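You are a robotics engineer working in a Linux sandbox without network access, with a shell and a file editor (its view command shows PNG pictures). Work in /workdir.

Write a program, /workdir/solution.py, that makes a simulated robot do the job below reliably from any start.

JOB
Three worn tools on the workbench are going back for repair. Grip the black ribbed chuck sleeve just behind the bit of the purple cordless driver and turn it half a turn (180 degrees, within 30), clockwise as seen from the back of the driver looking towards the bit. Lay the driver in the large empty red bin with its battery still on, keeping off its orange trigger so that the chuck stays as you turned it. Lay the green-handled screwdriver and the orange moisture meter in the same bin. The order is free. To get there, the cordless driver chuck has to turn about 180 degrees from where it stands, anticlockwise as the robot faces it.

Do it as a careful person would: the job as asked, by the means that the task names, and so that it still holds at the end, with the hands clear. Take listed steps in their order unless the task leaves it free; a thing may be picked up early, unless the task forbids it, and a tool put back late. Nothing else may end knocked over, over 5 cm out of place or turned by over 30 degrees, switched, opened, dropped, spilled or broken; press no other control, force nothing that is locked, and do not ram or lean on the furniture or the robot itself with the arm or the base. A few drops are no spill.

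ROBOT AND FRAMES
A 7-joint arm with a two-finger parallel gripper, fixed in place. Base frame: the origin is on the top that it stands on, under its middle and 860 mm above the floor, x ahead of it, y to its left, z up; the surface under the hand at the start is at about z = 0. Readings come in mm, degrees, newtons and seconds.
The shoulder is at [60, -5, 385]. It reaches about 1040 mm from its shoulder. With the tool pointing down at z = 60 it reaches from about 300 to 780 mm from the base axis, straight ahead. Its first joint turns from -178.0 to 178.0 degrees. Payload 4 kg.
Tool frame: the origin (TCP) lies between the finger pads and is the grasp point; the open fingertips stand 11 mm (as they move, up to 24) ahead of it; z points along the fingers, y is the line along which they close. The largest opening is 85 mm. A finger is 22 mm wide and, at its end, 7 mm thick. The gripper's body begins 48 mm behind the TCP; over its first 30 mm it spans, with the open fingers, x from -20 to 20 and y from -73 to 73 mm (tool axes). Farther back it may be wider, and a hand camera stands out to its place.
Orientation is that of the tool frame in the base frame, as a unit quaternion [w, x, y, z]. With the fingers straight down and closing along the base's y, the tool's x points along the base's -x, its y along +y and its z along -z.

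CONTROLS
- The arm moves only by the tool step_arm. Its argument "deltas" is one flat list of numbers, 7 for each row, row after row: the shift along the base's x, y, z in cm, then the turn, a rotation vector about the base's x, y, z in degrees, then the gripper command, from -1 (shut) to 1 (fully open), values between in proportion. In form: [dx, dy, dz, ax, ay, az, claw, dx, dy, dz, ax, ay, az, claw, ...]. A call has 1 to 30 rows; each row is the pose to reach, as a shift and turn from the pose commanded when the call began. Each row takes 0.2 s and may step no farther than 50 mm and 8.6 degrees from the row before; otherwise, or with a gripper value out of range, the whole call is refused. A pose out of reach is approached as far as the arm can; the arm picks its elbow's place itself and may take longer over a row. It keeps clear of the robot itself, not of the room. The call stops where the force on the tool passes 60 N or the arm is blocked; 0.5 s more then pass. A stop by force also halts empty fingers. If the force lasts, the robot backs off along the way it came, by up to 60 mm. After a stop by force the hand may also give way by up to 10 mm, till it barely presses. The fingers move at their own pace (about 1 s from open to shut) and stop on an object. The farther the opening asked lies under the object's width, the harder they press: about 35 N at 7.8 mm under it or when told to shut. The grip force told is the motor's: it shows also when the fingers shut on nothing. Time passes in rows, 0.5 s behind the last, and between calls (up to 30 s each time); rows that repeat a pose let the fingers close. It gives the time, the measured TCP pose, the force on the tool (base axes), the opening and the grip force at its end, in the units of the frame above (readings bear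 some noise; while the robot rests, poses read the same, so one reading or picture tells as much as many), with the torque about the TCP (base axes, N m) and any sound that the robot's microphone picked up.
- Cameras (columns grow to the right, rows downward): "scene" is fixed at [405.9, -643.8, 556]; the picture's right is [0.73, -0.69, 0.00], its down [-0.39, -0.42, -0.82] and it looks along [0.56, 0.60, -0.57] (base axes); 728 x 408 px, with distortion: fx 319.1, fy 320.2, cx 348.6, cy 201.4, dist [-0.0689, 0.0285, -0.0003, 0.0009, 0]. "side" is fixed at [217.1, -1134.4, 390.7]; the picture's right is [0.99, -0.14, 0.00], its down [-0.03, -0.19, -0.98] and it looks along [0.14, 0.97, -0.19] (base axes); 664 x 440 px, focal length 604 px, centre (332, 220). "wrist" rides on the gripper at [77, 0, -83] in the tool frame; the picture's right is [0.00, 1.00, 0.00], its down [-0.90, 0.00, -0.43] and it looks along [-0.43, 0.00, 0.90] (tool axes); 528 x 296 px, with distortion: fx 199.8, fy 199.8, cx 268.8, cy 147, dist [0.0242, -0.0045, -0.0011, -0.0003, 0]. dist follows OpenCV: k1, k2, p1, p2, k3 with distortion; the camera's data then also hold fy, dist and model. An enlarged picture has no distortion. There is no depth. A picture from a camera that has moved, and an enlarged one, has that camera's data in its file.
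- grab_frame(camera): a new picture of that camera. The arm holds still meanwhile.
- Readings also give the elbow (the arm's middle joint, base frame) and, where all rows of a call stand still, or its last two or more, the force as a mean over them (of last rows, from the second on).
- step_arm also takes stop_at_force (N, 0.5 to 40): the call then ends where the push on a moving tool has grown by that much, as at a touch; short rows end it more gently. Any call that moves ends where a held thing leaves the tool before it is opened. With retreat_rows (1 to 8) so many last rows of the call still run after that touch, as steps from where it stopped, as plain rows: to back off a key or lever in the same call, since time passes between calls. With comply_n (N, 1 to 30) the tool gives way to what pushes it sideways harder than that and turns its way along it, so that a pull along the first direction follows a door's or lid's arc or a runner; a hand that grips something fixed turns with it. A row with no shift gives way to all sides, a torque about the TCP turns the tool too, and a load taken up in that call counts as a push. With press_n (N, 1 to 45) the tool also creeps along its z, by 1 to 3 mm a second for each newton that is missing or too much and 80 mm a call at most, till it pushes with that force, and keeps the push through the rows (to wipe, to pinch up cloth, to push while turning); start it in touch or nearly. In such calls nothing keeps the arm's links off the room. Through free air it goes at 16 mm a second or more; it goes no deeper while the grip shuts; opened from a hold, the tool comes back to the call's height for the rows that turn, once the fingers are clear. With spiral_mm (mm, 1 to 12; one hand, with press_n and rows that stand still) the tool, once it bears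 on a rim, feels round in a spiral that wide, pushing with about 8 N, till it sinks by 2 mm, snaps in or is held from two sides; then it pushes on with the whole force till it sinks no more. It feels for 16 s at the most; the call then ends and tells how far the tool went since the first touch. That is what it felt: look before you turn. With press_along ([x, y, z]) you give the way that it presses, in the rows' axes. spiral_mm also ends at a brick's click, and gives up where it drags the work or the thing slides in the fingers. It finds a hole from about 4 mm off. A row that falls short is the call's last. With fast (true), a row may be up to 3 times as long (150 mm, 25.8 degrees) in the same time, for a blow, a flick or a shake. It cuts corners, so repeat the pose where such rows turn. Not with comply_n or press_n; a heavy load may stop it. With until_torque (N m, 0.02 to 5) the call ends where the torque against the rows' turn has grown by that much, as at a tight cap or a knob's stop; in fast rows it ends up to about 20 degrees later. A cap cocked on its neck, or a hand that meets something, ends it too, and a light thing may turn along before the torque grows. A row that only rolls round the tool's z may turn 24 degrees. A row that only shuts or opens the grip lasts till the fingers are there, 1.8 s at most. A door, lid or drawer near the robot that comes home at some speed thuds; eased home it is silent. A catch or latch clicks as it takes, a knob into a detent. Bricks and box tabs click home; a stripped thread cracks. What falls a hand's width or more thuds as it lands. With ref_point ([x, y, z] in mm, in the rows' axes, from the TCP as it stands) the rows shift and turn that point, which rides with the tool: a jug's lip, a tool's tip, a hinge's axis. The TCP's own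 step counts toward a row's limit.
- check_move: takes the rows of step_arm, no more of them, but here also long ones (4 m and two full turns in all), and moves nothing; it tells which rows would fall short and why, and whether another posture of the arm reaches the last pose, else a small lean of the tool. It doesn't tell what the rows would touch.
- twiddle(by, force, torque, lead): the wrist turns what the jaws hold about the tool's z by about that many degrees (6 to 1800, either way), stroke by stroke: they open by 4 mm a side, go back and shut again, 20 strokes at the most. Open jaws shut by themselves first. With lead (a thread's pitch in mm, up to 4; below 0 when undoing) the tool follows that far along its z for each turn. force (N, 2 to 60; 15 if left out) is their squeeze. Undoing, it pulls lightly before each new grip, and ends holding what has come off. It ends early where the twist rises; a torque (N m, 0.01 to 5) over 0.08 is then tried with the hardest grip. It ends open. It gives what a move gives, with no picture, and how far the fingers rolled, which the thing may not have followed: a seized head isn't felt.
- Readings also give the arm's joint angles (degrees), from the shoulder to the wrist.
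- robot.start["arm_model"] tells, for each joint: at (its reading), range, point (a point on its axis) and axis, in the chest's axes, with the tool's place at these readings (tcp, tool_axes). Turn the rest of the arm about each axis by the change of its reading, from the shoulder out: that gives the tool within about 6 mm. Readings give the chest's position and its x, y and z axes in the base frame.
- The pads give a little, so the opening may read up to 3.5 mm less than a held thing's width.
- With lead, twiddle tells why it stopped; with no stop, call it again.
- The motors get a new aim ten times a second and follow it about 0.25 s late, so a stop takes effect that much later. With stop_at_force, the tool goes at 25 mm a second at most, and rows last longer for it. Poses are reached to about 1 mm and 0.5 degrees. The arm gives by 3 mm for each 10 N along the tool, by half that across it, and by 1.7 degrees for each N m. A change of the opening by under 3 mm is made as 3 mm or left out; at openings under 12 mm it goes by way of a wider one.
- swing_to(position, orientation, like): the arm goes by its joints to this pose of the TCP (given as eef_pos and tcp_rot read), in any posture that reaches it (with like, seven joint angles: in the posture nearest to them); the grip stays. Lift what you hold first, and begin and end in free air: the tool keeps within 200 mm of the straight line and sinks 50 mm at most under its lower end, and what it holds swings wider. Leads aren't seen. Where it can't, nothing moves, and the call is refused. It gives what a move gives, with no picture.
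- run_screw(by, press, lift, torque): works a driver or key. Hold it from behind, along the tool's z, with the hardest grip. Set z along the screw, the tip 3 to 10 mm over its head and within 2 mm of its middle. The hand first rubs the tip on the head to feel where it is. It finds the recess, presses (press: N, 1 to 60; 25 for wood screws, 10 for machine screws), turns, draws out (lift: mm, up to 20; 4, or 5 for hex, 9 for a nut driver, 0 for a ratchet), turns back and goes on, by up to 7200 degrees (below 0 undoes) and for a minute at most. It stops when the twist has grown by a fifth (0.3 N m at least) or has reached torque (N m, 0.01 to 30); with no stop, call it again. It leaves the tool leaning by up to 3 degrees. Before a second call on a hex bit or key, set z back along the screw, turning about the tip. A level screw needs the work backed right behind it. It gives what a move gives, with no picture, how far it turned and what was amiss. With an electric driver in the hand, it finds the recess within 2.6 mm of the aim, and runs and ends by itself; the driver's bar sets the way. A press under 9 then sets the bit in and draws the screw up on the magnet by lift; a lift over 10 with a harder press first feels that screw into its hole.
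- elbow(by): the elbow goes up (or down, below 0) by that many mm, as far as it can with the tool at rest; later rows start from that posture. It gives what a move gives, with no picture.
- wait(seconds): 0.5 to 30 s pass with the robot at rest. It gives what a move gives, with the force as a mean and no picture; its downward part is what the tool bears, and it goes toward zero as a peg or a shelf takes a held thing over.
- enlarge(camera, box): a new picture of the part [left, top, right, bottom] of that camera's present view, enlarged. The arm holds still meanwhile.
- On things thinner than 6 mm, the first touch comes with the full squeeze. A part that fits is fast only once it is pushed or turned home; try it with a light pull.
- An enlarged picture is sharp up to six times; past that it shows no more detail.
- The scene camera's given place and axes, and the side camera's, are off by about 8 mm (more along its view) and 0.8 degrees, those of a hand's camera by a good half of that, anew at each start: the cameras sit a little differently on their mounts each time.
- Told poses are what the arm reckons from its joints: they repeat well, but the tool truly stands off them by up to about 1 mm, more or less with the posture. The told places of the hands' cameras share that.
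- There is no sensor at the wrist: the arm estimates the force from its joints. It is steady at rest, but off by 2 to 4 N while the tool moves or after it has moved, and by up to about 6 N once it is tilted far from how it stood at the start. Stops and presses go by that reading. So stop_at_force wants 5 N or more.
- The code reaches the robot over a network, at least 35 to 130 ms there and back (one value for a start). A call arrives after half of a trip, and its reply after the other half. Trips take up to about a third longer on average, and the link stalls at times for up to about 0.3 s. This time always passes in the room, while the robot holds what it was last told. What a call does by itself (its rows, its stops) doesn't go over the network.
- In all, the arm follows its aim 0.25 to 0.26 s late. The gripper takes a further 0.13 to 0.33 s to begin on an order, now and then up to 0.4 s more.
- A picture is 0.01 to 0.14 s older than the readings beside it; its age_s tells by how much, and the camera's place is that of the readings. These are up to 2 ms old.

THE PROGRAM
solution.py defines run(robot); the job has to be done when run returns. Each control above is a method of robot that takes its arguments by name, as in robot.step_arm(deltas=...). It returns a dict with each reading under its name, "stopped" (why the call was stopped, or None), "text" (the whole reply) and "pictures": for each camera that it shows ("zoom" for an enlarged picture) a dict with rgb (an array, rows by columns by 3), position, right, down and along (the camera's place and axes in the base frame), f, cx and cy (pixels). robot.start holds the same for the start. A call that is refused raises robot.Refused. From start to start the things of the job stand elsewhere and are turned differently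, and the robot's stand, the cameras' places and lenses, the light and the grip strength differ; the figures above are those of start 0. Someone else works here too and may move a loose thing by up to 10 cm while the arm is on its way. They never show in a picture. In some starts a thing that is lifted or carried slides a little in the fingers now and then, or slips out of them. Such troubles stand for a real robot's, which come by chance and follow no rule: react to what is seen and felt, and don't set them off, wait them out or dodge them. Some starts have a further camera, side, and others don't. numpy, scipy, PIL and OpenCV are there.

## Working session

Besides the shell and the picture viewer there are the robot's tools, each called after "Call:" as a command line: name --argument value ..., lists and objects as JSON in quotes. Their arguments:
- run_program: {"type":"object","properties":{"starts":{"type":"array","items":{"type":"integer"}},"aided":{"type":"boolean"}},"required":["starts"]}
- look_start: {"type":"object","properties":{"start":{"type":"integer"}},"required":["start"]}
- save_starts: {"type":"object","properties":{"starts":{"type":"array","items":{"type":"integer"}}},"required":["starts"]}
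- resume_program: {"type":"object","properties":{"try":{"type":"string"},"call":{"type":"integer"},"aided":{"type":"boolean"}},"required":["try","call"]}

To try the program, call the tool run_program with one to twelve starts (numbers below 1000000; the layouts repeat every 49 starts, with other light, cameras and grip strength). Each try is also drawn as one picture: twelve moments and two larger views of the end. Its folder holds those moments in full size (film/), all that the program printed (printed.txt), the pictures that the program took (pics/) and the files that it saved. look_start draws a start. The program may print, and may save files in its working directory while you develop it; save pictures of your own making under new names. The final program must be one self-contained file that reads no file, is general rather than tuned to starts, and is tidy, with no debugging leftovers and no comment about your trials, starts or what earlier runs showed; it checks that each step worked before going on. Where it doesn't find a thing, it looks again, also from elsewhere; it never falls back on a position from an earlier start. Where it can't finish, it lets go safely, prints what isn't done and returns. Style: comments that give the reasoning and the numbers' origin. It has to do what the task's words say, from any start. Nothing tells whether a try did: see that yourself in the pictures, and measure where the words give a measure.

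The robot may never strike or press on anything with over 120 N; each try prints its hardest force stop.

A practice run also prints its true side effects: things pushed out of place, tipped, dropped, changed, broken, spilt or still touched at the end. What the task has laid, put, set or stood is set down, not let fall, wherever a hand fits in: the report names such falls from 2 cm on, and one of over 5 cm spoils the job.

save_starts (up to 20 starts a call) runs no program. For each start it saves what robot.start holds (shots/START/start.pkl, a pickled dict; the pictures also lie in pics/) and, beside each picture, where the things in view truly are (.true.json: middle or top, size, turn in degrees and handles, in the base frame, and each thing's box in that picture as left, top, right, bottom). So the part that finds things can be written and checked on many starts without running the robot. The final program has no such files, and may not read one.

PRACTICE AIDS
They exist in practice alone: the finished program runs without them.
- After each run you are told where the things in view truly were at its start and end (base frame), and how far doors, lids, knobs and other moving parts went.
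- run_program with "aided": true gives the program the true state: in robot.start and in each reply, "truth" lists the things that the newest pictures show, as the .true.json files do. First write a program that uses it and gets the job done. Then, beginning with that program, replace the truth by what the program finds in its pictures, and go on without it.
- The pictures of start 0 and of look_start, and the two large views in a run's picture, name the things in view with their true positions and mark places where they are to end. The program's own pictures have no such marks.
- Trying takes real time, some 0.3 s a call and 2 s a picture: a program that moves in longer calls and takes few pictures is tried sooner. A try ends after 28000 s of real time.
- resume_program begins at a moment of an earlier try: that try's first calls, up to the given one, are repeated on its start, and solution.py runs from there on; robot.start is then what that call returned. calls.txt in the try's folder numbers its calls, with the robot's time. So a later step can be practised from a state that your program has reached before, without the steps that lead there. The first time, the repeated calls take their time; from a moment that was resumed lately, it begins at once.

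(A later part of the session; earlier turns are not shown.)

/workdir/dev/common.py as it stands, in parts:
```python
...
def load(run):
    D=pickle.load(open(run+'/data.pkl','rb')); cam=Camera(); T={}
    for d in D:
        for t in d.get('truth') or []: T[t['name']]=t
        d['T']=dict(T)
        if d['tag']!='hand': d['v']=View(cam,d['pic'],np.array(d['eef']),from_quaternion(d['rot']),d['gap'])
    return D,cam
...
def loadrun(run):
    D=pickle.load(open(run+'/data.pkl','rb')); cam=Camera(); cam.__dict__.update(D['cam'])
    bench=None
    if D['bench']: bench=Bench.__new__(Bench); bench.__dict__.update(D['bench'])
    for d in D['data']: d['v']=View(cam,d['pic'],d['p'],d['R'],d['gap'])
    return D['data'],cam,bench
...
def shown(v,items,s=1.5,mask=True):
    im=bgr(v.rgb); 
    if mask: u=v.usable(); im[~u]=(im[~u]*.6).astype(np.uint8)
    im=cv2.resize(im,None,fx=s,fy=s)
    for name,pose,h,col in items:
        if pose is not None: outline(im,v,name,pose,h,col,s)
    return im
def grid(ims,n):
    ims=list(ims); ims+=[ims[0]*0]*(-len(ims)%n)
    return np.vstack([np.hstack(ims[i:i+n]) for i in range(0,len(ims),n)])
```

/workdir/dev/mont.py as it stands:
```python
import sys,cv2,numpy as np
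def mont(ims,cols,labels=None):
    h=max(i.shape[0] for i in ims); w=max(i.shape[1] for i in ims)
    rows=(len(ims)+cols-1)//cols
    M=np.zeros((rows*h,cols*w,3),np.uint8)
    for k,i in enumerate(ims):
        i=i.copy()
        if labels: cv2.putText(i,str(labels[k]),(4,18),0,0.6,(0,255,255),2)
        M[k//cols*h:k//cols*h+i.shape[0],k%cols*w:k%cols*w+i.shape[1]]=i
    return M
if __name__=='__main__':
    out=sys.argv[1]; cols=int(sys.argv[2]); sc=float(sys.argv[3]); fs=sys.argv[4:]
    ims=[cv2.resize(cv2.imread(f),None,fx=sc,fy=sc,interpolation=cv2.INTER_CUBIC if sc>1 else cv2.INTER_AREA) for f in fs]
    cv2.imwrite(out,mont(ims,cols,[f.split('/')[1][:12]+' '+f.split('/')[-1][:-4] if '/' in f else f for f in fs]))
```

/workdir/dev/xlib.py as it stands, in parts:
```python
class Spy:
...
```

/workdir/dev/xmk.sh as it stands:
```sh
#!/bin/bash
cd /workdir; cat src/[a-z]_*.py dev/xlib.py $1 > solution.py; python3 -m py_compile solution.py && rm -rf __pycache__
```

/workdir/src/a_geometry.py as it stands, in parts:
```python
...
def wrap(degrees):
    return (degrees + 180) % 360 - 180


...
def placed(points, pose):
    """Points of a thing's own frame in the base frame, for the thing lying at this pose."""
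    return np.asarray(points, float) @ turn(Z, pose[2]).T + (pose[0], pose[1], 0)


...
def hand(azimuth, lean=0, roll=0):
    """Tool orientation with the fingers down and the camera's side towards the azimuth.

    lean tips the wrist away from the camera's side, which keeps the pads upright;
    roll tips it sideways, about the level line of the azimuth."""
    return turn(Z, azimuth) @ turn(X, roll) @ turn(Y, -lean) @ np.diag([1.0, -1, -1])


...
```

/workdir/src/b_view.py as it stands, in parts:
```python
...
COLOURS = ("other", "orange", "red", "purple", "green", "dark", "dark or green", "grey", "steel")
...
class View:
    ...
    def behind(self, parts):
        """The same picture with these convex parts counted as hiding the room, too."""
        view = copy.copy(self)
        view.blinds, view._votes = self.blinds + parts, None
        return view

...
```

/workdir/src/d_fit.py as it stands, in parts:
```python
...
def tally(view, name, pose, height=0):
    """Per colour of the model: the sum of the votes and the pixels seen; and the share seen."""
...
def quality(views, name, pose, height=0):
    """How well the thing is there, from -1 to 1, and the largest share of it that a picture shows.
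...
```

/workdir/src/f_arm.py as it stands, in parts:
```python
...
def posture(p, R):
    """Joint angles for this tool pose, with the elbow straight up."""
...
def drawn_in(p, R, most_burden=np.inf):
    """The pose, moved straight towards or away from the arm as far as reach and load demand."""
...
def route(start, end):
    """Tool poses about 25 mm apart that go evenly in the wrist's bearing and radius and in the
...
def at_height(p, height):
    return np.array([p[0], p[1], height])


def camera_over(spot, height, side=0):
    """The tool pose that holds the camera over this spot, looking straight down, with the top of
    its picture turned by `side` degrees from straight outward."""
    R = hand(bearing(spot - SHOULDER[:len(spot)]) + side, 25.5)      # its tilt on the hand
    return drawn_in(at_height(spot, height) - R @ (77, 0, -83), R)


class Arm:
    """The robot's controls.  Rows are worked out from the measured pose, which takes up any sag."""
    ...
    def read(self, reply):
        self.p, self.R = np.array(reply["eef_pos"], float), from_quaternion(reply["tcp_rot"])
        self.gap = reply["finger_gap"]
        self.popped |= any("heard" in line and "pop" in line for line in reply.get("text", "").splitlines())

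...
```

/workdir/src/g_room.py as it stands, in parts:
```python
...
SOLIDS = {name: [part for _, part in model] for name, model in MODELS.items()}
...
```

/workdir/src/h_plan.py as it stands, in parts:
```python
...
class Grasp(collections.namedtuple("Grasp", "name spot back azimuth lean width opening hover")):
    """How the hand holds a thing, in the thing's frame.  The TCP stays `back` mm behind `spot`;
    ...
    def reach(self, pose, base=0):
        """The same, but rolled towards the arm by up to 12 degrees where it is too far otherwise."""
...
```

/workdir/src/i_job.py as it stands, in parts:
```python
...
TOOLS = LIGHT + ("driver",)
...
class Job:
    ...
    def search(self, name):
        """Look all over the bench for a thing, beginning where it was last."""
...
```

View /workdir/runs/023_start0/film.png

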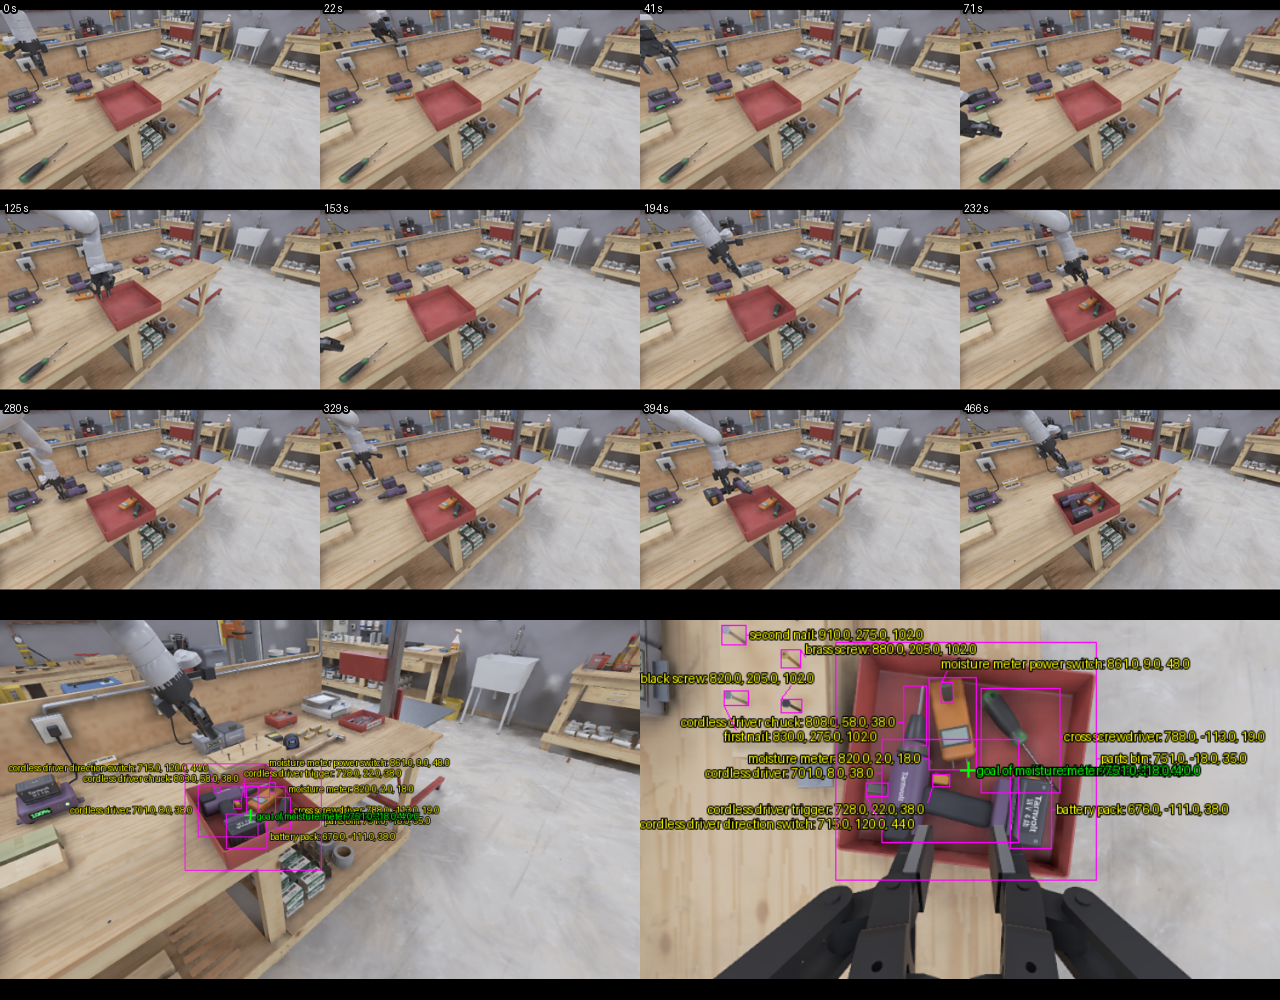

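```bash
cd /workdir && cat > dev/lg.py <<'E'
"""short view of logs: python3 dev/lg.py [-v] run..."""
import sys, re
v = '-v' in sys.argv
for run in [a for a in sys.argv[1:] if a != '-v']:
    print('==', run)
    for l in open(f'runs/{run}/log.txt'):
        l = l.rstrip()
        if l.startswith('chest'): 
            if ' p [' in l: print('        ', l[l.index(' p ['):])
            continue
        m = re.search(r'err \[(.*?)\]', l); e = [abs(float(x)) for x in m.group(1).split()] if m else [0, 0, 0]
        big = max(e[:2]) > 4.5 or e[2] > 3.5
        w = l.split()
        if len(w) < 2: continue
        if w[1] == 'see' and not big and ('None' not in l or int(w[4]) < 4): continue
        if w[1] == 'INSPECT' or w[1] == 'LET_GO' or w[1] == 'mount': continue
        q = re.search(r'q3,7 (\S+) (\S+)', l)
        if w[1] in ('shut', 'slide', 'fly', 'lower', 'release') and not v and not big and abs(float(q.group(1))) < 50 and abs(float(q.group(2))) < 160: continue
        l = re.sub(r'\s+', ' ', l).replace('[ ', '[')
        l = re.sub(r'stopped in row (\d+): the force on the tool changed.*? got', r'row \1 force', l)
        l = re.sub(r" \{'.*\}", '', l)
        print(l[:210])
E
python3 dev/lg.py 023_start4 023_start11; cat dev/r1.py dev/r4.py dev/common.py
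```

```text
== 023_start4
 0 SURVEY #0
 9 see bin pic 0 [893.9 4.6 -105.5] err [4.9 -0.5 0.5]
 88 WORK PLACE 40.58 [695.9 0.5 -106.1] [4] 4s
 88 CARRY #42 score 14 screwdriver spot [15 0] az 0 lean 0 open 54 way 1 to [575.5 -42.9 76.6] target [425.5 -42.9 76.6]
 151 CARRY #65 score 19 meter spot [8 0] az 0 lean 0 open 76 way 1 to [554.5 207.9 -48.9] target [554.5 297.9 -48.9]
 160 TROUBLE the meter does not show under the hand as it should
 173 CARRY #80 score 19 meter spot [8 0] az 0 lean 0 open 76 way 1 to [636.1 234.8 -47.1] target [636.1 294.8 -17.1]
 204 DRAG #101 score 24 bin spot [40. -168.] az 360 lean 0 open 30 way 2 to [695.9 0.5 -106.1] target None
 209 see bin pic 33 [894.4 9.1 -106.6] err [9.4 0.2 -0.6]
 235 CARRY #114 score 16 screwdriver spot [15 0] az 0 lean -13 open 54 way 1 to [424.7 -41.1 78. ] target [812. 11.2 128.5]
 257 see bin pic 38 [696.5 4.1 -107.5] err [6.7 2.5 -0.5]
 279 CARRY #136 score 17 meter spot [8 0] az 0 lean 0 open 76 way 1 to [638.9 296. -17.9] target [698.7 61. -62.5]
 313 DRAG #155 score 23 driver spot [110 85] az 0 lean 0 open 57 way 2 to [622.9 386.4 180. ] target None
 324 shut p [642.2 400.4 42.1] att [179.7 -0.1 0.3] F [-2.1, -4.4, 1.5] gap 38.0 q3,7 -51 131 M [0.05, -0.04, -0.07] err [-0.6 0.8 -0. ] z34 tilt90
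 383 slide p [515.4 307.9 42.8] att [179.4 -0.1 -0.5] F [0.5, 1.4, 1.4] gap 38.0 q3,7 -50 104 M [0.34, -0.4, -0.25] err [-0. 3. 0.3] z34 tilt90
 386 release p [514.5 307.1 43.1] att [179.4 -0.1 -0.5] F [-1.5, -0.8, 1.5] gap 57.1 q3,7 -50 104 M [0.33, -0.09, -0.05]
 392 TURN_CHUCK #173
 435 CARRY #193 score 17 driver spot [0 -2] az 264 lean 24 open 72 way 4 to [582.6 350.8 154.4] target [675.5 -69.6 74.5]
 446 see driver pic 51 None
 485 see driver pic 52 None
 485 see bin pic 52 None
 499 DRAG #215 score 25 bin spot [100. -168.] az 360 lean 0 open 30 way 2 to [884.7 -3.4 -106.5] target None
 507 see bin pic 54 [697.6 3.4 -106.5] err [6.3 1.3 0.5]
 590 END turned 179.8968978720598 true 179.1 home [890.7 1.6 -106.1] cpu 52
== 023_start11
 0 SURVEY #0
 21 see driver pic 2 [748.7 479.1 179.8] err [0.3 5.9 -0.2] z34 tilt90
 95 WORK PLACE 34.463878053718425 [636.5 -31.1 88.4] [0] 7s
 95 CARRY #42 score 25 screwdriver spot [15 0] az 0 lean 0 open 54 way 1 to [353.1 -93.4 9.5] target [353.1 -63.4 69.5]
 130 TROUBLE the screwdriver does not show under the hand as it should
 145 DRAG #56 score 24 bin spot [0. 168.] az 180 lean 0 open 30 way 2 to [636.5 -31.1 88.4] target None
 181 CARRY #70 score 25 screwdriver spot [15 0] az 0 lean 0 open 54 way 1 to [291.7 -88.5 9.8] target [744.1 15.3 144.4]
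 204 fly p [730.6 24.5 103.1] att [144.6 -0. 0.1] F [1.9, -0.3, -1.1] gap 33.3 q3,7 -61 119 M [0.06, 0.35, -0.09] err [-3.5 -0.7 -0.7] z90 tilt1
 210 lower p [732.1 24.2 31.6] att [144.6 0.5 -0.2] F [1.8, 0.2, 3.4] gap 33.3 q3,7 -60 119 M [0.08, 0.36, 0.08] err [-2.4 0.3 -0.4] z19 tilt0
 212 release p [732.2 24.3 29.7] att [144.6 0.5 -0.2] F [2.3, 0.3, 0.7] gap 46.1 q3,7 -60 119 M [0.07, 0.36, 0.17]
 224 CARRY #91 score 15 meter spot [8 0] az 0 lean 0 open 76 way 1 to [499. 306.7 -60.3] target [622.1 31.5 -46.8]
 262 DRAG #111 score 25 driver spot [110 85] az 0 lean 0 open 57 way 2 to [622.5 386.2 179.8] target None
 274 shut p [642.2 399.8 42. ] att [179.7 -0.1 -0. ] F [1.0, -1.5, 0.1] gap 38.1 q3,7 -56 130 M [0.2, 0.28, -0.13] err [-0.5 1.4 -0.2] z34 tilt90
 334 slide p [516.2 304.4 43.2] att [179.8 0. -0.2] F [3.6, 2.1, -0.1] gap 38.1 q3,7 -56 102 M [0.19, 0.15, 0.2] err [1.4 0. 0.5] z34 tilt90
 336 release p [515.2 303.2 43. ] att [179.8 0. -0.2] F [1.4, 0.4, -0.5] gap 57.3 q3,7 -56 102 M [0.03, 0.21, 0.03]
 343 see meter pic 36 [621.2 26.9 -39.4] err [-1. -5.6 7.6] z18 tilt0
 343 TURN_CHUCK #130
 388 see meter pic 38 [621.9 26.1 -40.5] err [0.1 -5.7 6.5] z18 tilt0
 388 CARRY #150 score 20 driver spot [0 -2] az 264 lean 12 open 72 way 5 to [570.3 335.3 147.4] target [637.3 -97.9 90.2]
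 447 see bin pic 41 None
 462 DRAG #173 score 21 bin spot [-20. 168.] az 180 lean 0 open 30 way 2 to [826.6 -40.8 89.2] target None
 468 see bin pic 43 None
 468 TROUBLE the bin does not show under the hand as it should
 474 DRAG #180 score 21 bin spot [-20. 168.] az 180 lean 0 open 30 way 2 to [826.6 -40.8 89.2] target None
 479 see bin pic 45 None
 561 END turned 179.90335684109309 true 179.0 home [832.5 -31.1 87.9] cpu 53
from common import *
run=sys.argv[1]; D,cam,bench=loadrun(run); ims=[]
for k in map(int,sys.argv[2:]):
    d=D[k]; it=[]
    for name,last,h,r,a,poses,held in d.get('located',[]):
        it+=[(name,d['true'][name],h,(0,255,0)),(name,r,h,(0,0,255))]
    im=shown(d['v'],it); cv2.putText(im,str(k),(5,20),0,.7,(255,0,0),2); ims.append(im)
cv2.imwrite('dev/m1.png',grid(ims,2))
# replay all recorded locate() calls
from common import *
def err(n,t,pose):
    if pose is None: return None
    e=compose(inverse(t),pose)
    if n=='bin' and abs(e[2])>90: e[2]=wrap(e[2]+180)
    return e
only=sys.argv[1]
for run in sys.argv[2:]:
    D,cam,bench=loadrun(run)
    for k,d in enumerate(D):
        for name,last,h,r,a,poses,held in d.get('located',[]):
            if k<13 or d['true'][name] is None or only not in ('all',name): continue
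            J=Job.__new__(Job); J.poses=dict(poses); J.bench=bench; J.height_of=lambda n: h if n==name else (d['p'][2]-30 if n==held else 0)
            t=time.time(); p=J.locate(name,[d['v']],*a); t=time.time()-t
            print(run[-10:],k,name,a,'held' if held else '',err(name,d['true'][name],r),'->',err(name,d['true'][name],p),'q',np.array(quality([d['v']],name,p,h)) if p is not None else '','%.1fs'%t)
import pickle,sys,time,glob
import numpy as np
np.set_printoptions(precision=2,suppress=True,linewidth=200)
for f in sorted(glob.glob('src/[a-z]_*.py')): exec(compile(open(f).read(),f,'exec'))
from mont import mont
def load(run):
    D=pickle.load(open(run+'/data.pkl','rb')); cam=Camera(); T={}
    for d in D:
        for t in d.get('truth') or []: T[t['name']]=t
        d['T']=dict(T)
        if d['tag']!='hand': d['v']=View(cam,d['pic'],np.array(d['eef']),from_quaternion(d['rot']),d['gap'])
    return D,cam
RUNS=['runs/009_start%d'%s for s in (7,9,10,24,33,37)]
def bgr(a): return np.clip(a,0,255).astype(np.uint8)[:,:,::-1].copy()
def loadc(run):
    D,cam=load(run); w,m=pickle.load(open('dev/calib.pkl','rb'))[run]; cam.wood=w; cam.set_mount(m); return D,cam
def tpose(T,n):
    if n=='driver':
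        c=T['cordless driver chuck']; a=bearing(c['axis']); return compose((c['pivot'][0],c['pivot'][1],a),(-99,-85,0))
    if n=='meter':
        t=T['moisture meter']; return np.array([*t['centre'][:2],wrap(t['yaw']+90)])
    if n=='screwdriver':
        t=T['cross screwdriver']; return np.array([*t['handles'][0][:2],t['yaw']])
    t=T['bad parts bin']; return np.array([*t['top'][:2],t['yaw']])
def ortho(v,pose,z,xr,yr,s=3,step=20):
    gx,gy=np.meshgrid(np.arange(xr[0],xr[1],1/s),np.arange(yr[1],yr[0],-1/s))
    im=bgr(v.sample(v.rgb,placed(np.dstack([gx,gy,gx*0+z]),pose))*1.15)
    for x in range(xr[0],xr[1],step):
        for y in range(yr[1],yr[0],-step):
            cv2.circle(im,(int((x-xr[0])*s),int((yr[1]-y)*s)),2 if x%100==0 and y%100==0 else 1,(0,0,255) if x==0 or y==0 else (0,255,255),-1)
    cv2.putText(im,'z%d cam %s'%(z,placed(v.place,inverse(pose)).round()),(4,14),0,.5,(255,0,0),1)
    return im
def loadrun(run):
    D=pickle.load(open(run+'/data.pkl','rb')); cam=Camera(); cam.__dict__.update(D['cam'])
    bench=None
    if D['bench']: bench=Bench.__new__(Bench); bench.__dict__.update(D['bench'])
    for d in D['data']: d['v']=View(cam,d['pic'],d['p'],d['R'],d['gap'])
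    return D['data'],cam,bench
def outline(im,v,name,pose,h,col,s):
    for c,part in MODELS[name]:
        uv=np.clip((v.project(placed(part,pose)+h*Z)+.5)*s,-5000,5000).astype(np.int32)
        cv2.polylines(im,[cv2.convexHull(uv)],True,col,1)
def shown(v,items,s=1.5,mask=True):
    im=bgr(v.rgb); 
    if mask: u=v.usable(); im[~u]=(im[~u]*.6).astype(np.uint8)
    im=cv2.resize(im,None,fx=s,fy=s)
    for name,pose,h,col in items:
        if pose is not None: outline(im,v,name,pose,h,col,s)
    return im
def grid(ims,n):
    ims=list(ims); ims+=[ims[0]*0]*(-len(ims)%n)
    return np.vstack([np.hstack(ims[i:i+n]) for i in range(0,len(ims),n)])
```

```bash
cd /workdir && cat > dev/r6.py <<'E'
# python3 dev/r6.py run:pic ...   true green / fit red
from common import *
ims=[]; cache={}
for a in sys.argv[1:]:
    run,k=a.split(':'); k=int(k)
    if run not in cache: cache[run]=loadrun('runs/'+run)
    d=cache[run][0][k]; it=[]
    for name,last,h,r,aa,poses,held in d.get('located',[]):
        it+=[(name,d['true'][name],h,(0,255,0)),(name,r,h,(0,0,255))]
        if d['true'][name] is not None:
            v=d['v']
            if name=='bin': v=v.behind([placed(part,poses[t])+(max(d['p'][2]-37,0) if t==held else 4)*Z for t in TOOLS if t in poses for part in SOLIDS[t]])
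            s,c,seen=tally(v,name,d['true'][name],h)
            print(a,name,'quality at truth',np.array(quality([v],name,d['true'][name],h)),'seen %.2f'%seen,{COLOURS[i]:(round(s[i]/c[i],2),int(c[i])) for i in range(len(c)) if c[i]})
    im=shown(d['v'],it,1.2); cv2.putText(im,a,(5,20),0,.6,(255,0,0),2); ims.append(im)
cv2.imwrite('dev/m1.png',grid(ims,2))
E
python3 dev/r6.py 023_start0:35 023_start0:37 023_start4:33 023_start4:51 023_start4:52 023_start11:36 023_start11:41 023_start11:43
```

```text
023_start0:35 driver quality at truth [0.79 0.33] seen 0.33 {'orange': (np.float64(0.43), 2612), 'purple': (np.float64(0.81), 26621), 'dark': (np.float64(0.8), 32119)}
023_start0:35 bin quality at truth [0.97 0.08] seen 0.08 {'red': (np.float64(0.97), 17333)}
023_start0:37 bin quality at truth [0.97 0.04] seen 0.04 {'red': (np.float64(0.97), 13865)}
023_start4:33 bin quality at truth [1.   0.27] seen 0.27 {'red': (np.float64(1.0), 57994)}
023_start4:51 driver quality at truth [0.71 0.2 ] seen 0.20 {'purple': (np.float64(0.64), 13619), 'dark': (np.float64(0.75), 25152)}
023_start4:52 driver quality at truth [0.8  0.19] seen 0.19 {'purple': (np.float64(0.66), 13736), 'dark': (np.float64(0.88), 24261)}
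023_start4:52 bin quality at truth [0.96 0.06] seen 0.06 {'red': (np.float64(0.96), 28049)}
023_start11:36 meter quality at truth [0.26 0.81] seen 0.81 {'orange': (np.float64(0.5), 2120), 'dark': (np.float64(-0.82), 259), 'grey': (np.float64(-0.08), 594)}
023_start11:36 driver quality at truth [0.63 0.99] seen 0.99 {'orange': (np.float64(0.1), 250), 'purple': (np.float64(0.74), 3853), 'dark': (np.float64(0.59), 7387), 'steel': (np.float64(0.88), 134)}
023_start11:41 driver quality at truth [0.82 0.26] seen 0.26 {'purple': (np.float64(0.69), 15413), 'dark': (np.float64(0.88), 29956)}
023_start11:41 bin quality at truth [0.9  0.09] seen 0.09 {'red': (np.float64(0.9), 25719)}
023_start11:43 bin quality at truth [0.98 0.07] seen 0.07 {'red': (np.float64(0.98), 20775)}
```

View /workdir/dev/m1.png

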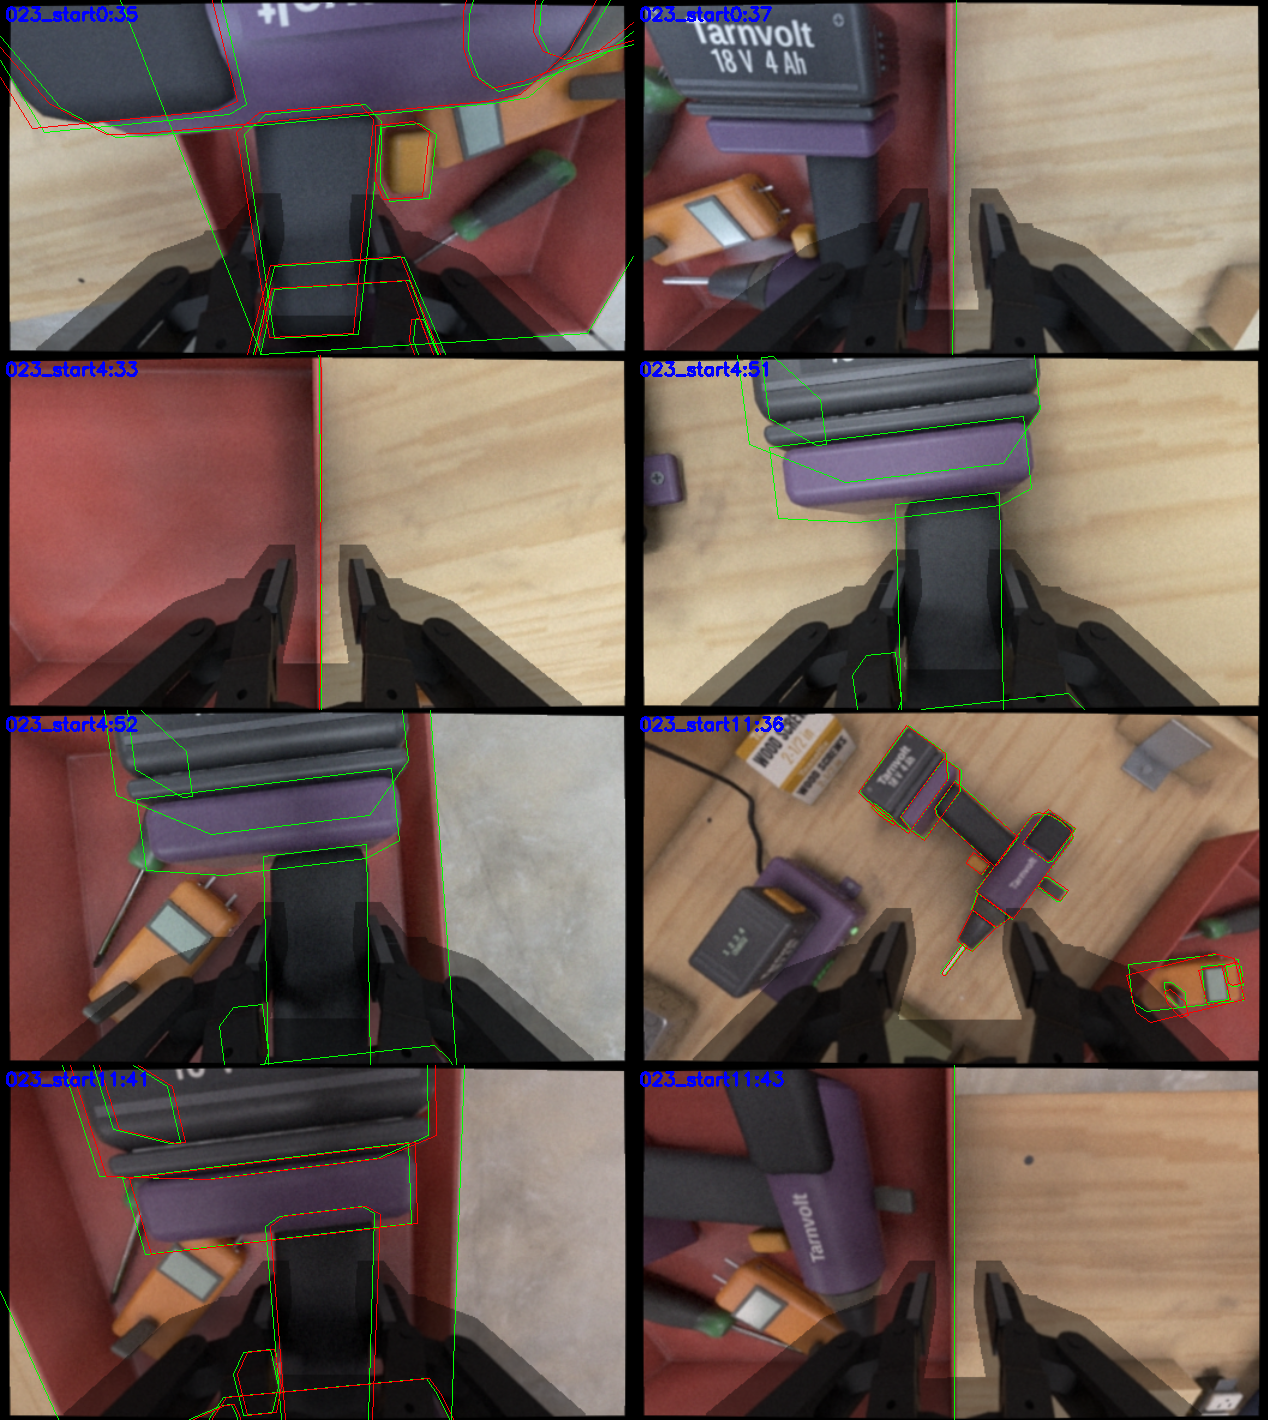

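```bash
cd /workdir && cat > dev/t5.py <<'E'
from common import *
D,cam,bench=loadrun('runs/023_start7')
for k in list(range(0,18))+[26]:
    d=D[k]; print(k,d['p'],posture(d['p'],d['R']).round())
d=D[26]
g=Grasp('bin',(-40,168,62),14,180,0,4,30,34); p,R=g.reach(np.array([918,-9.9,71.9]))
for q in route((d['p'],d['R']),drawn_in(at_height(p,200),R)): print(q[0].round(),posture(*drawn_in(*q)).round())
E
python3 dev/t5.py; python3 - <<'E'
import pickle
s=pickle.load(open('/workdir/shots/0/start.pkl','rb'))
print([ (j['range']) for j in s['arm_model']['joints']] if 'joints' in s['arm_model'] else s['arm_model'])
print(s['text'])
E
```

```text
0 [ 609.1 -207.5  362.2] [-21.  24.   0.  90.  -0.  41.  -0.]
1 [ 390.1 -483.9  361.5] [-56.  23.   0.  91.  -0.  40.   1.]
2 [627.6 144.6 362.2] [14. 23.  0. 91. -0. 40.  0.]
3 [ 731.4 -251.   361.7] [-20.  41.   0.  60.   0.  53.  -0.]
4 [773.   67.4 361.8] [ 5. 41.  0. 61. -0. 53.  0.]
5 [671.2 373.6 362.3] [32. 41.  0. 61.  0. 53. -0.]
6 [445.5 603.1 362.3] [57. 40.  0. 61. -0. 52.  0.]
7 [408.4 339.2 361.8] [ 44.  11.   0. 109.  -1.  35.   1.]
8 [520.9 153.7 360.9] [ 19.  11.   0. 109.   0.  35.  -0.]
9 [541.5 -63.5 362.3] [ -7.  11.   0. 109.   0.  34.  -0.]
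10 [375.6 -82.5 362.6] [   8.   10.    0.  110.   26.   70. -120.]
11 [379.9  63.9 361.6] [  34.   10.    0.  110.   26.   70. -120.]
12 [318.9 197.1 361.6] [  60.   10.    0.  111.   25.   70. -119.]
13 [206.6 290.8 362.1] [  86.   10.    0.  110.   26.   71. -120.]
14 [341.9  79.3 190.9] [  41.   27.    0.  130.   39.   40. -145.]
15 [501.2 161.8 192.5] [ 20.  28.   0. 126.  28.   0. -28.]
16 [641.  433.8 231.4] [37. 49.  0. 70. -0. 36. -0.]
17 [839.9  -8.7 311.7] [-1. 53.  0. 46. -0. 55.  1.]
26 [833.5  -9.2 312.1] [-1. 52.  0. 47. -0. 55. -0.]
[833.  -9. 312.] [-1. 52.  0. 47. -0. 55. -0.]
[826. -26. 303.] [ -1.  53.   0.  47.   4.  58. -10.]
[816. -39. 295.] [ -1.  54.   0.  46.   7.  60. -19.]
[805. -49. 286.] [ -1.  54.   0.  45.   9.  63. -28.]
[793. -56. 278.] [ -0.  55.   0.  44.  10.  66. -37.]
[781. -59. 269.] [ -0.  56.   0.  44.  11.  69. -45.]
[769. -58. 260.] [ -0.  57.   0.  43.  11.  72. -53.]
[759. -55. 252.] [ -0.  58.   0.  42.  10.  74. -61.]
[750. -48. 243.] [ -0.  59.   0.  41.   9.  76. -69.]
[744. -40. 234.] [  0.  60.   0.  41.   8.  78. -77.]
[740. -30. 226.] [  0.  61.   0.  40.   6.  79. -85.]
[739. -19. 217.] [  0.  62.   0.  39.   4.  79. -93.]
[741.  -7. 209.] [   0.   63.    0.   38.    2.   79. -100.]
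[746.   4. 200.] [   0.   64.    0.   37.   -0.   79. -108.]
{'at': [-2.85, 25.32, -37.79, 101.86, 17.9, 58.83, 138.41], 'range': [[-175.0, 175.0], [-126.0, 126.0], [-175.0, 175.0], [2.0, 145.0], [-175.0, 175.0], [-117.0, 117.0], [-175.0, 175.0]], 'point': [[60.0, 0.0, -128.3], [59.7, -5.4, 0.0], [149.3, -16.2, 190.2], [235.8, -15.5, 382.1], [366.0, 108.3, 276.1], [433.7, 168.6, 221.4], [433.9, 168.7, 53.9]], 'axis': [[0.0, 0.0, 1.0], [0.0496, 0.9988, 0.0], [-0.4271, 0.0212, -0.904], [-0.514, 0.8168, 0.262], [-0.6402, -0.5686, 0.5165], [-0.6646, 0.7472, -0.0012], [-0.0017, 0.0001, 1.0]], 'slides': [False, False, False, False, False, False, False], 'tcp': [434.1, 168.7, -88.1], 'tool_axes': [[-1.0, -0.0012, -0.0017], [-0.0012, 1.0, -0.0001], [0.0017, -0.0001, -1.0]]}
time: 0.0
eef_pos: [434.1, 168.6, 296.7]
tcp_rot: [0.001, -0.001, 1.0, 0.0]
wrist_force: [0.0, 0.0, 0.0]
moment: [0.0, 0.0, 0.0]
finger_gap: 85.2
grasp_force: 0.1
joint angles: [-2.8, 25.3, -37.8, 101.9, 17.9, 58.8, 138.4]
elbow: [235.9, -15.0, 767.2]
chest position: [-0.1, -0.1, 384.6]
chest axes: [[1.0, 0.0, 0.0], [0.0, 1.0, 0.0], [0.0, 0.0, 1.0]]
```

```bash
cd /workdir && cat > dev/x2.py <<'E'
def run(robot):
    S = Spy(robot); arm = Arm(S); arm.opening = 30
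    def sw(tag, p, R, like=True):
        t = S.last['time']
        try:
            kw = dict(like=posture(p, R).tolist()) if like is True else dict(like=list(like))
            r = S.swing_to(position=p.tolist(), orientation=np.roll(Rotation.from_matrix(R).as_quat(), 1).tolist(), **kw); arm.read(r)
            print(tag, 'ok %.0fs' % (r['time'] - t), r['eef_pos'], r['joint angles'], r['stopped'], [l for l in r['text'].split('\n') if ':' not in l[:16]])
        except robot.Refused as e: print(tag, 'refused', e)
    print(robot.start['joint angles'], list(robot.start))
    g=Grasp('bin',(-40,168,62),14,180,0,4,30,34); p,R=g.reach(np.array([918,-9.9,71.9]))
    p, R = drawn_in(at_height(p, 360), R)
    sw('direct', p, R)
    # flip it on purpose and come back
    for q in (drawn_in(np.array([500., 100, 360]), hand(11)), camera_over(np.array([850., 0, 0]), 420), drawn_in(np.array([400., 300, 260]), hand(120, 20))):
        sw('to', *q); like = posture(*q); like[4] = 150; like[5] *= -1; like[6] = wrap(like[6] + 180); like[2] = 30
        sw('flip', *q, like=like); sw('back', *q)
E
dev/xmk.sh dev/x2.py
```

```text
(no output)
```

Call:
resume_program --try "023_start7" --call 79 --aided true

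```text
start 7: the program ran to its end; ended at 252 s after 10 calls; force stops 0; side effects: none; picture: runs/024_start7/film.png
truly, at the start (base frame, mm): cordless driver chuck middle [637.0, 400.0, 34.0], turned to -0.0 degrees (shut 0.0, open 360.0); cross screwdriver middle [355.0, 13.0, 15.0], turned 161.0 degrees; bad parts bin top [919.0, -11.0, 4.0], turned -109.0 degrees; cordless driver middle [735.0, 467.0, 34.0], turned 180.0 degrees; moisture meter middle [568.0, 185.0, 14.0], turned -20.0 degrees; moisture meter power switch middle [554.0, 147.0, 44.0], turned to -0.0 degrees (shut 0.0, open 50.0)
truly, at the end (base frame, mm): cordless driver chuck middle [637.0, 400.0, 34.0], turned to -0.0 degrees (shut 0.0, open 360.0); cross screwdriver middle [355.0, 13.0, 15.0], turned 161.0 degrees; bad parts bin top [919.0, -11.0, 4.0], turned -109.0 degrees; cordless driver middle [735.0, 467.0, 34.0], turned 180.0 degrees; moisture meter middle [491.0, 150.0, 14.0], turned -18.0 degrees; treated block middle [290.0, 280.0, 19.0], turned 1.0 degrees; battery pack middle [370.0, 500.0, 84.0], turned 0.0 degrees; pine block middle [290.0, 170.0, 19.0], turned 1.0 degrees; moisture meter power switch middle [478.0, 112.0, 44.0], turned to -0.0 degrees (shut 0.0, open 50.0); switch box middle [150.0, 360.0, 35.0], turned -10.0 degrees; duplex receptacle middle [150.0, 190.0, 13.0], turned 5.0 degrees; battery charger plug middle [480.0, 680.0, 200.0], turned 0.0 degrees; cordless driver direction switch middle [740.0, 354.0, 40.0], turned to 0.0 degrees (shut 0.0, open 50.0); battery charger cord middle [457.0, 647.0, 55.0]; cordless driver trigger middle [710.0, 449.0, 34.0], slid to -0.0 (shut 0.0, open 8.0); wire nut middle [55.0, 286.0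, 17.0], turned -10.0 degrees
truly, parts that move: cordless driver chuck turns from 0 (shut) to 360 (open) degrees: -0 at the start, -0 to -0 on the way, -0 at the end; moisture meter power switch turns from 0 (shut) to 50 (open) degrees: -0 at the start, -0 to -0 on the way, -0 at the end; black screw slides from 0 (shut) to 25 (open) mm: 0 at the start, 0 to 0 on the way, 0 at the end; cordless driver direction switch turns from 0 (shut) to 50 (open) degrees: 0 at the start, 0 to 0 on the way, 0 at the end; brass screw slides from 0 (shut) to 25 (open) mm: 0 at the start, 0 to 0 on the way, 0 at the end; zinc screw slides from 0 (shut) to 25 (open) mm: 0 at the start, 0 to 0 on the way, 0 at the end; second nail slides from 0 (shut) to 25 (open) mm: 0 at the start, 0 to 0 on the way, 0 at the end; work light power switch turns from 0 (shut) to 50 (open) degrees: -0 at the start, -0 to -0 on the way, -0 at the end
[21.7, 73.0, 97.2, 46.9, 96.5, -86.6, -175.8] ['stopped', 'text', 'time', 'eef_pos', 'tcp_rot', 'wrist_force', 'moment', 'finger_gap', 'grasp_force', 'joint angles', 'elbow', 'out of reach, approached as far as the arm can', "joints allow a turn about the tool's z of", 'chest position', 'chest axes', 'truth', 'pictures', 'arm_model']
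direct ok 14s [719.8, 4.2, 360.2] [0.1, 55.7, -0.8, 25.6, 0.8, 98.4, -108.7] None []
to ok 6s [499.9, 99.9, 360.6] [12.3, 21.5, -0.8, 88.3, 0.6, 69.9, -2.3] None []
flip ok 2s [499.7, 99.3, 359.6] [35.6, 23.3, 33.6, 89.1, -13.3, 71.6, 11.0] None []
back ok 2s [500.0, 100.3, 359.7] [13.2, 21.8, 0.5, 88.0, 0.0, 70.4, -1.7] None []
to ok 2s [816.5, -0.6, 311.5] [-0.2, 48.8, 0.1, 54.2, -0.3, 51.4, 0.1] None []
flip ok 12s [816.1, -0.2, 311.8] [12.1, 50.4, 30.5, 55.1, 149.4, -54.9, -164.1] None []
back ok 10s [815.6, -0.1, 311.8] [-0.1, 48.7, -0.3, 54.4, 0.6, 51.3, -0.2] None []
to ok 6s [400.2, 300.2, 260.1] [28.7, 28.8, 1.4, 101.3, -26.2, 53.5, 108.9] None []
flip ok 12s [400.0, 300.1, 260.3] [38.7, 29.3, 15.8, 101.3, 146.4, -57.3, -64.5] None []
back ok 15s [399.8, 300.0, 259.9] [28.9, 28.8, 1.3, 101.2, -25.5, 53.5, 108.1] None []
```

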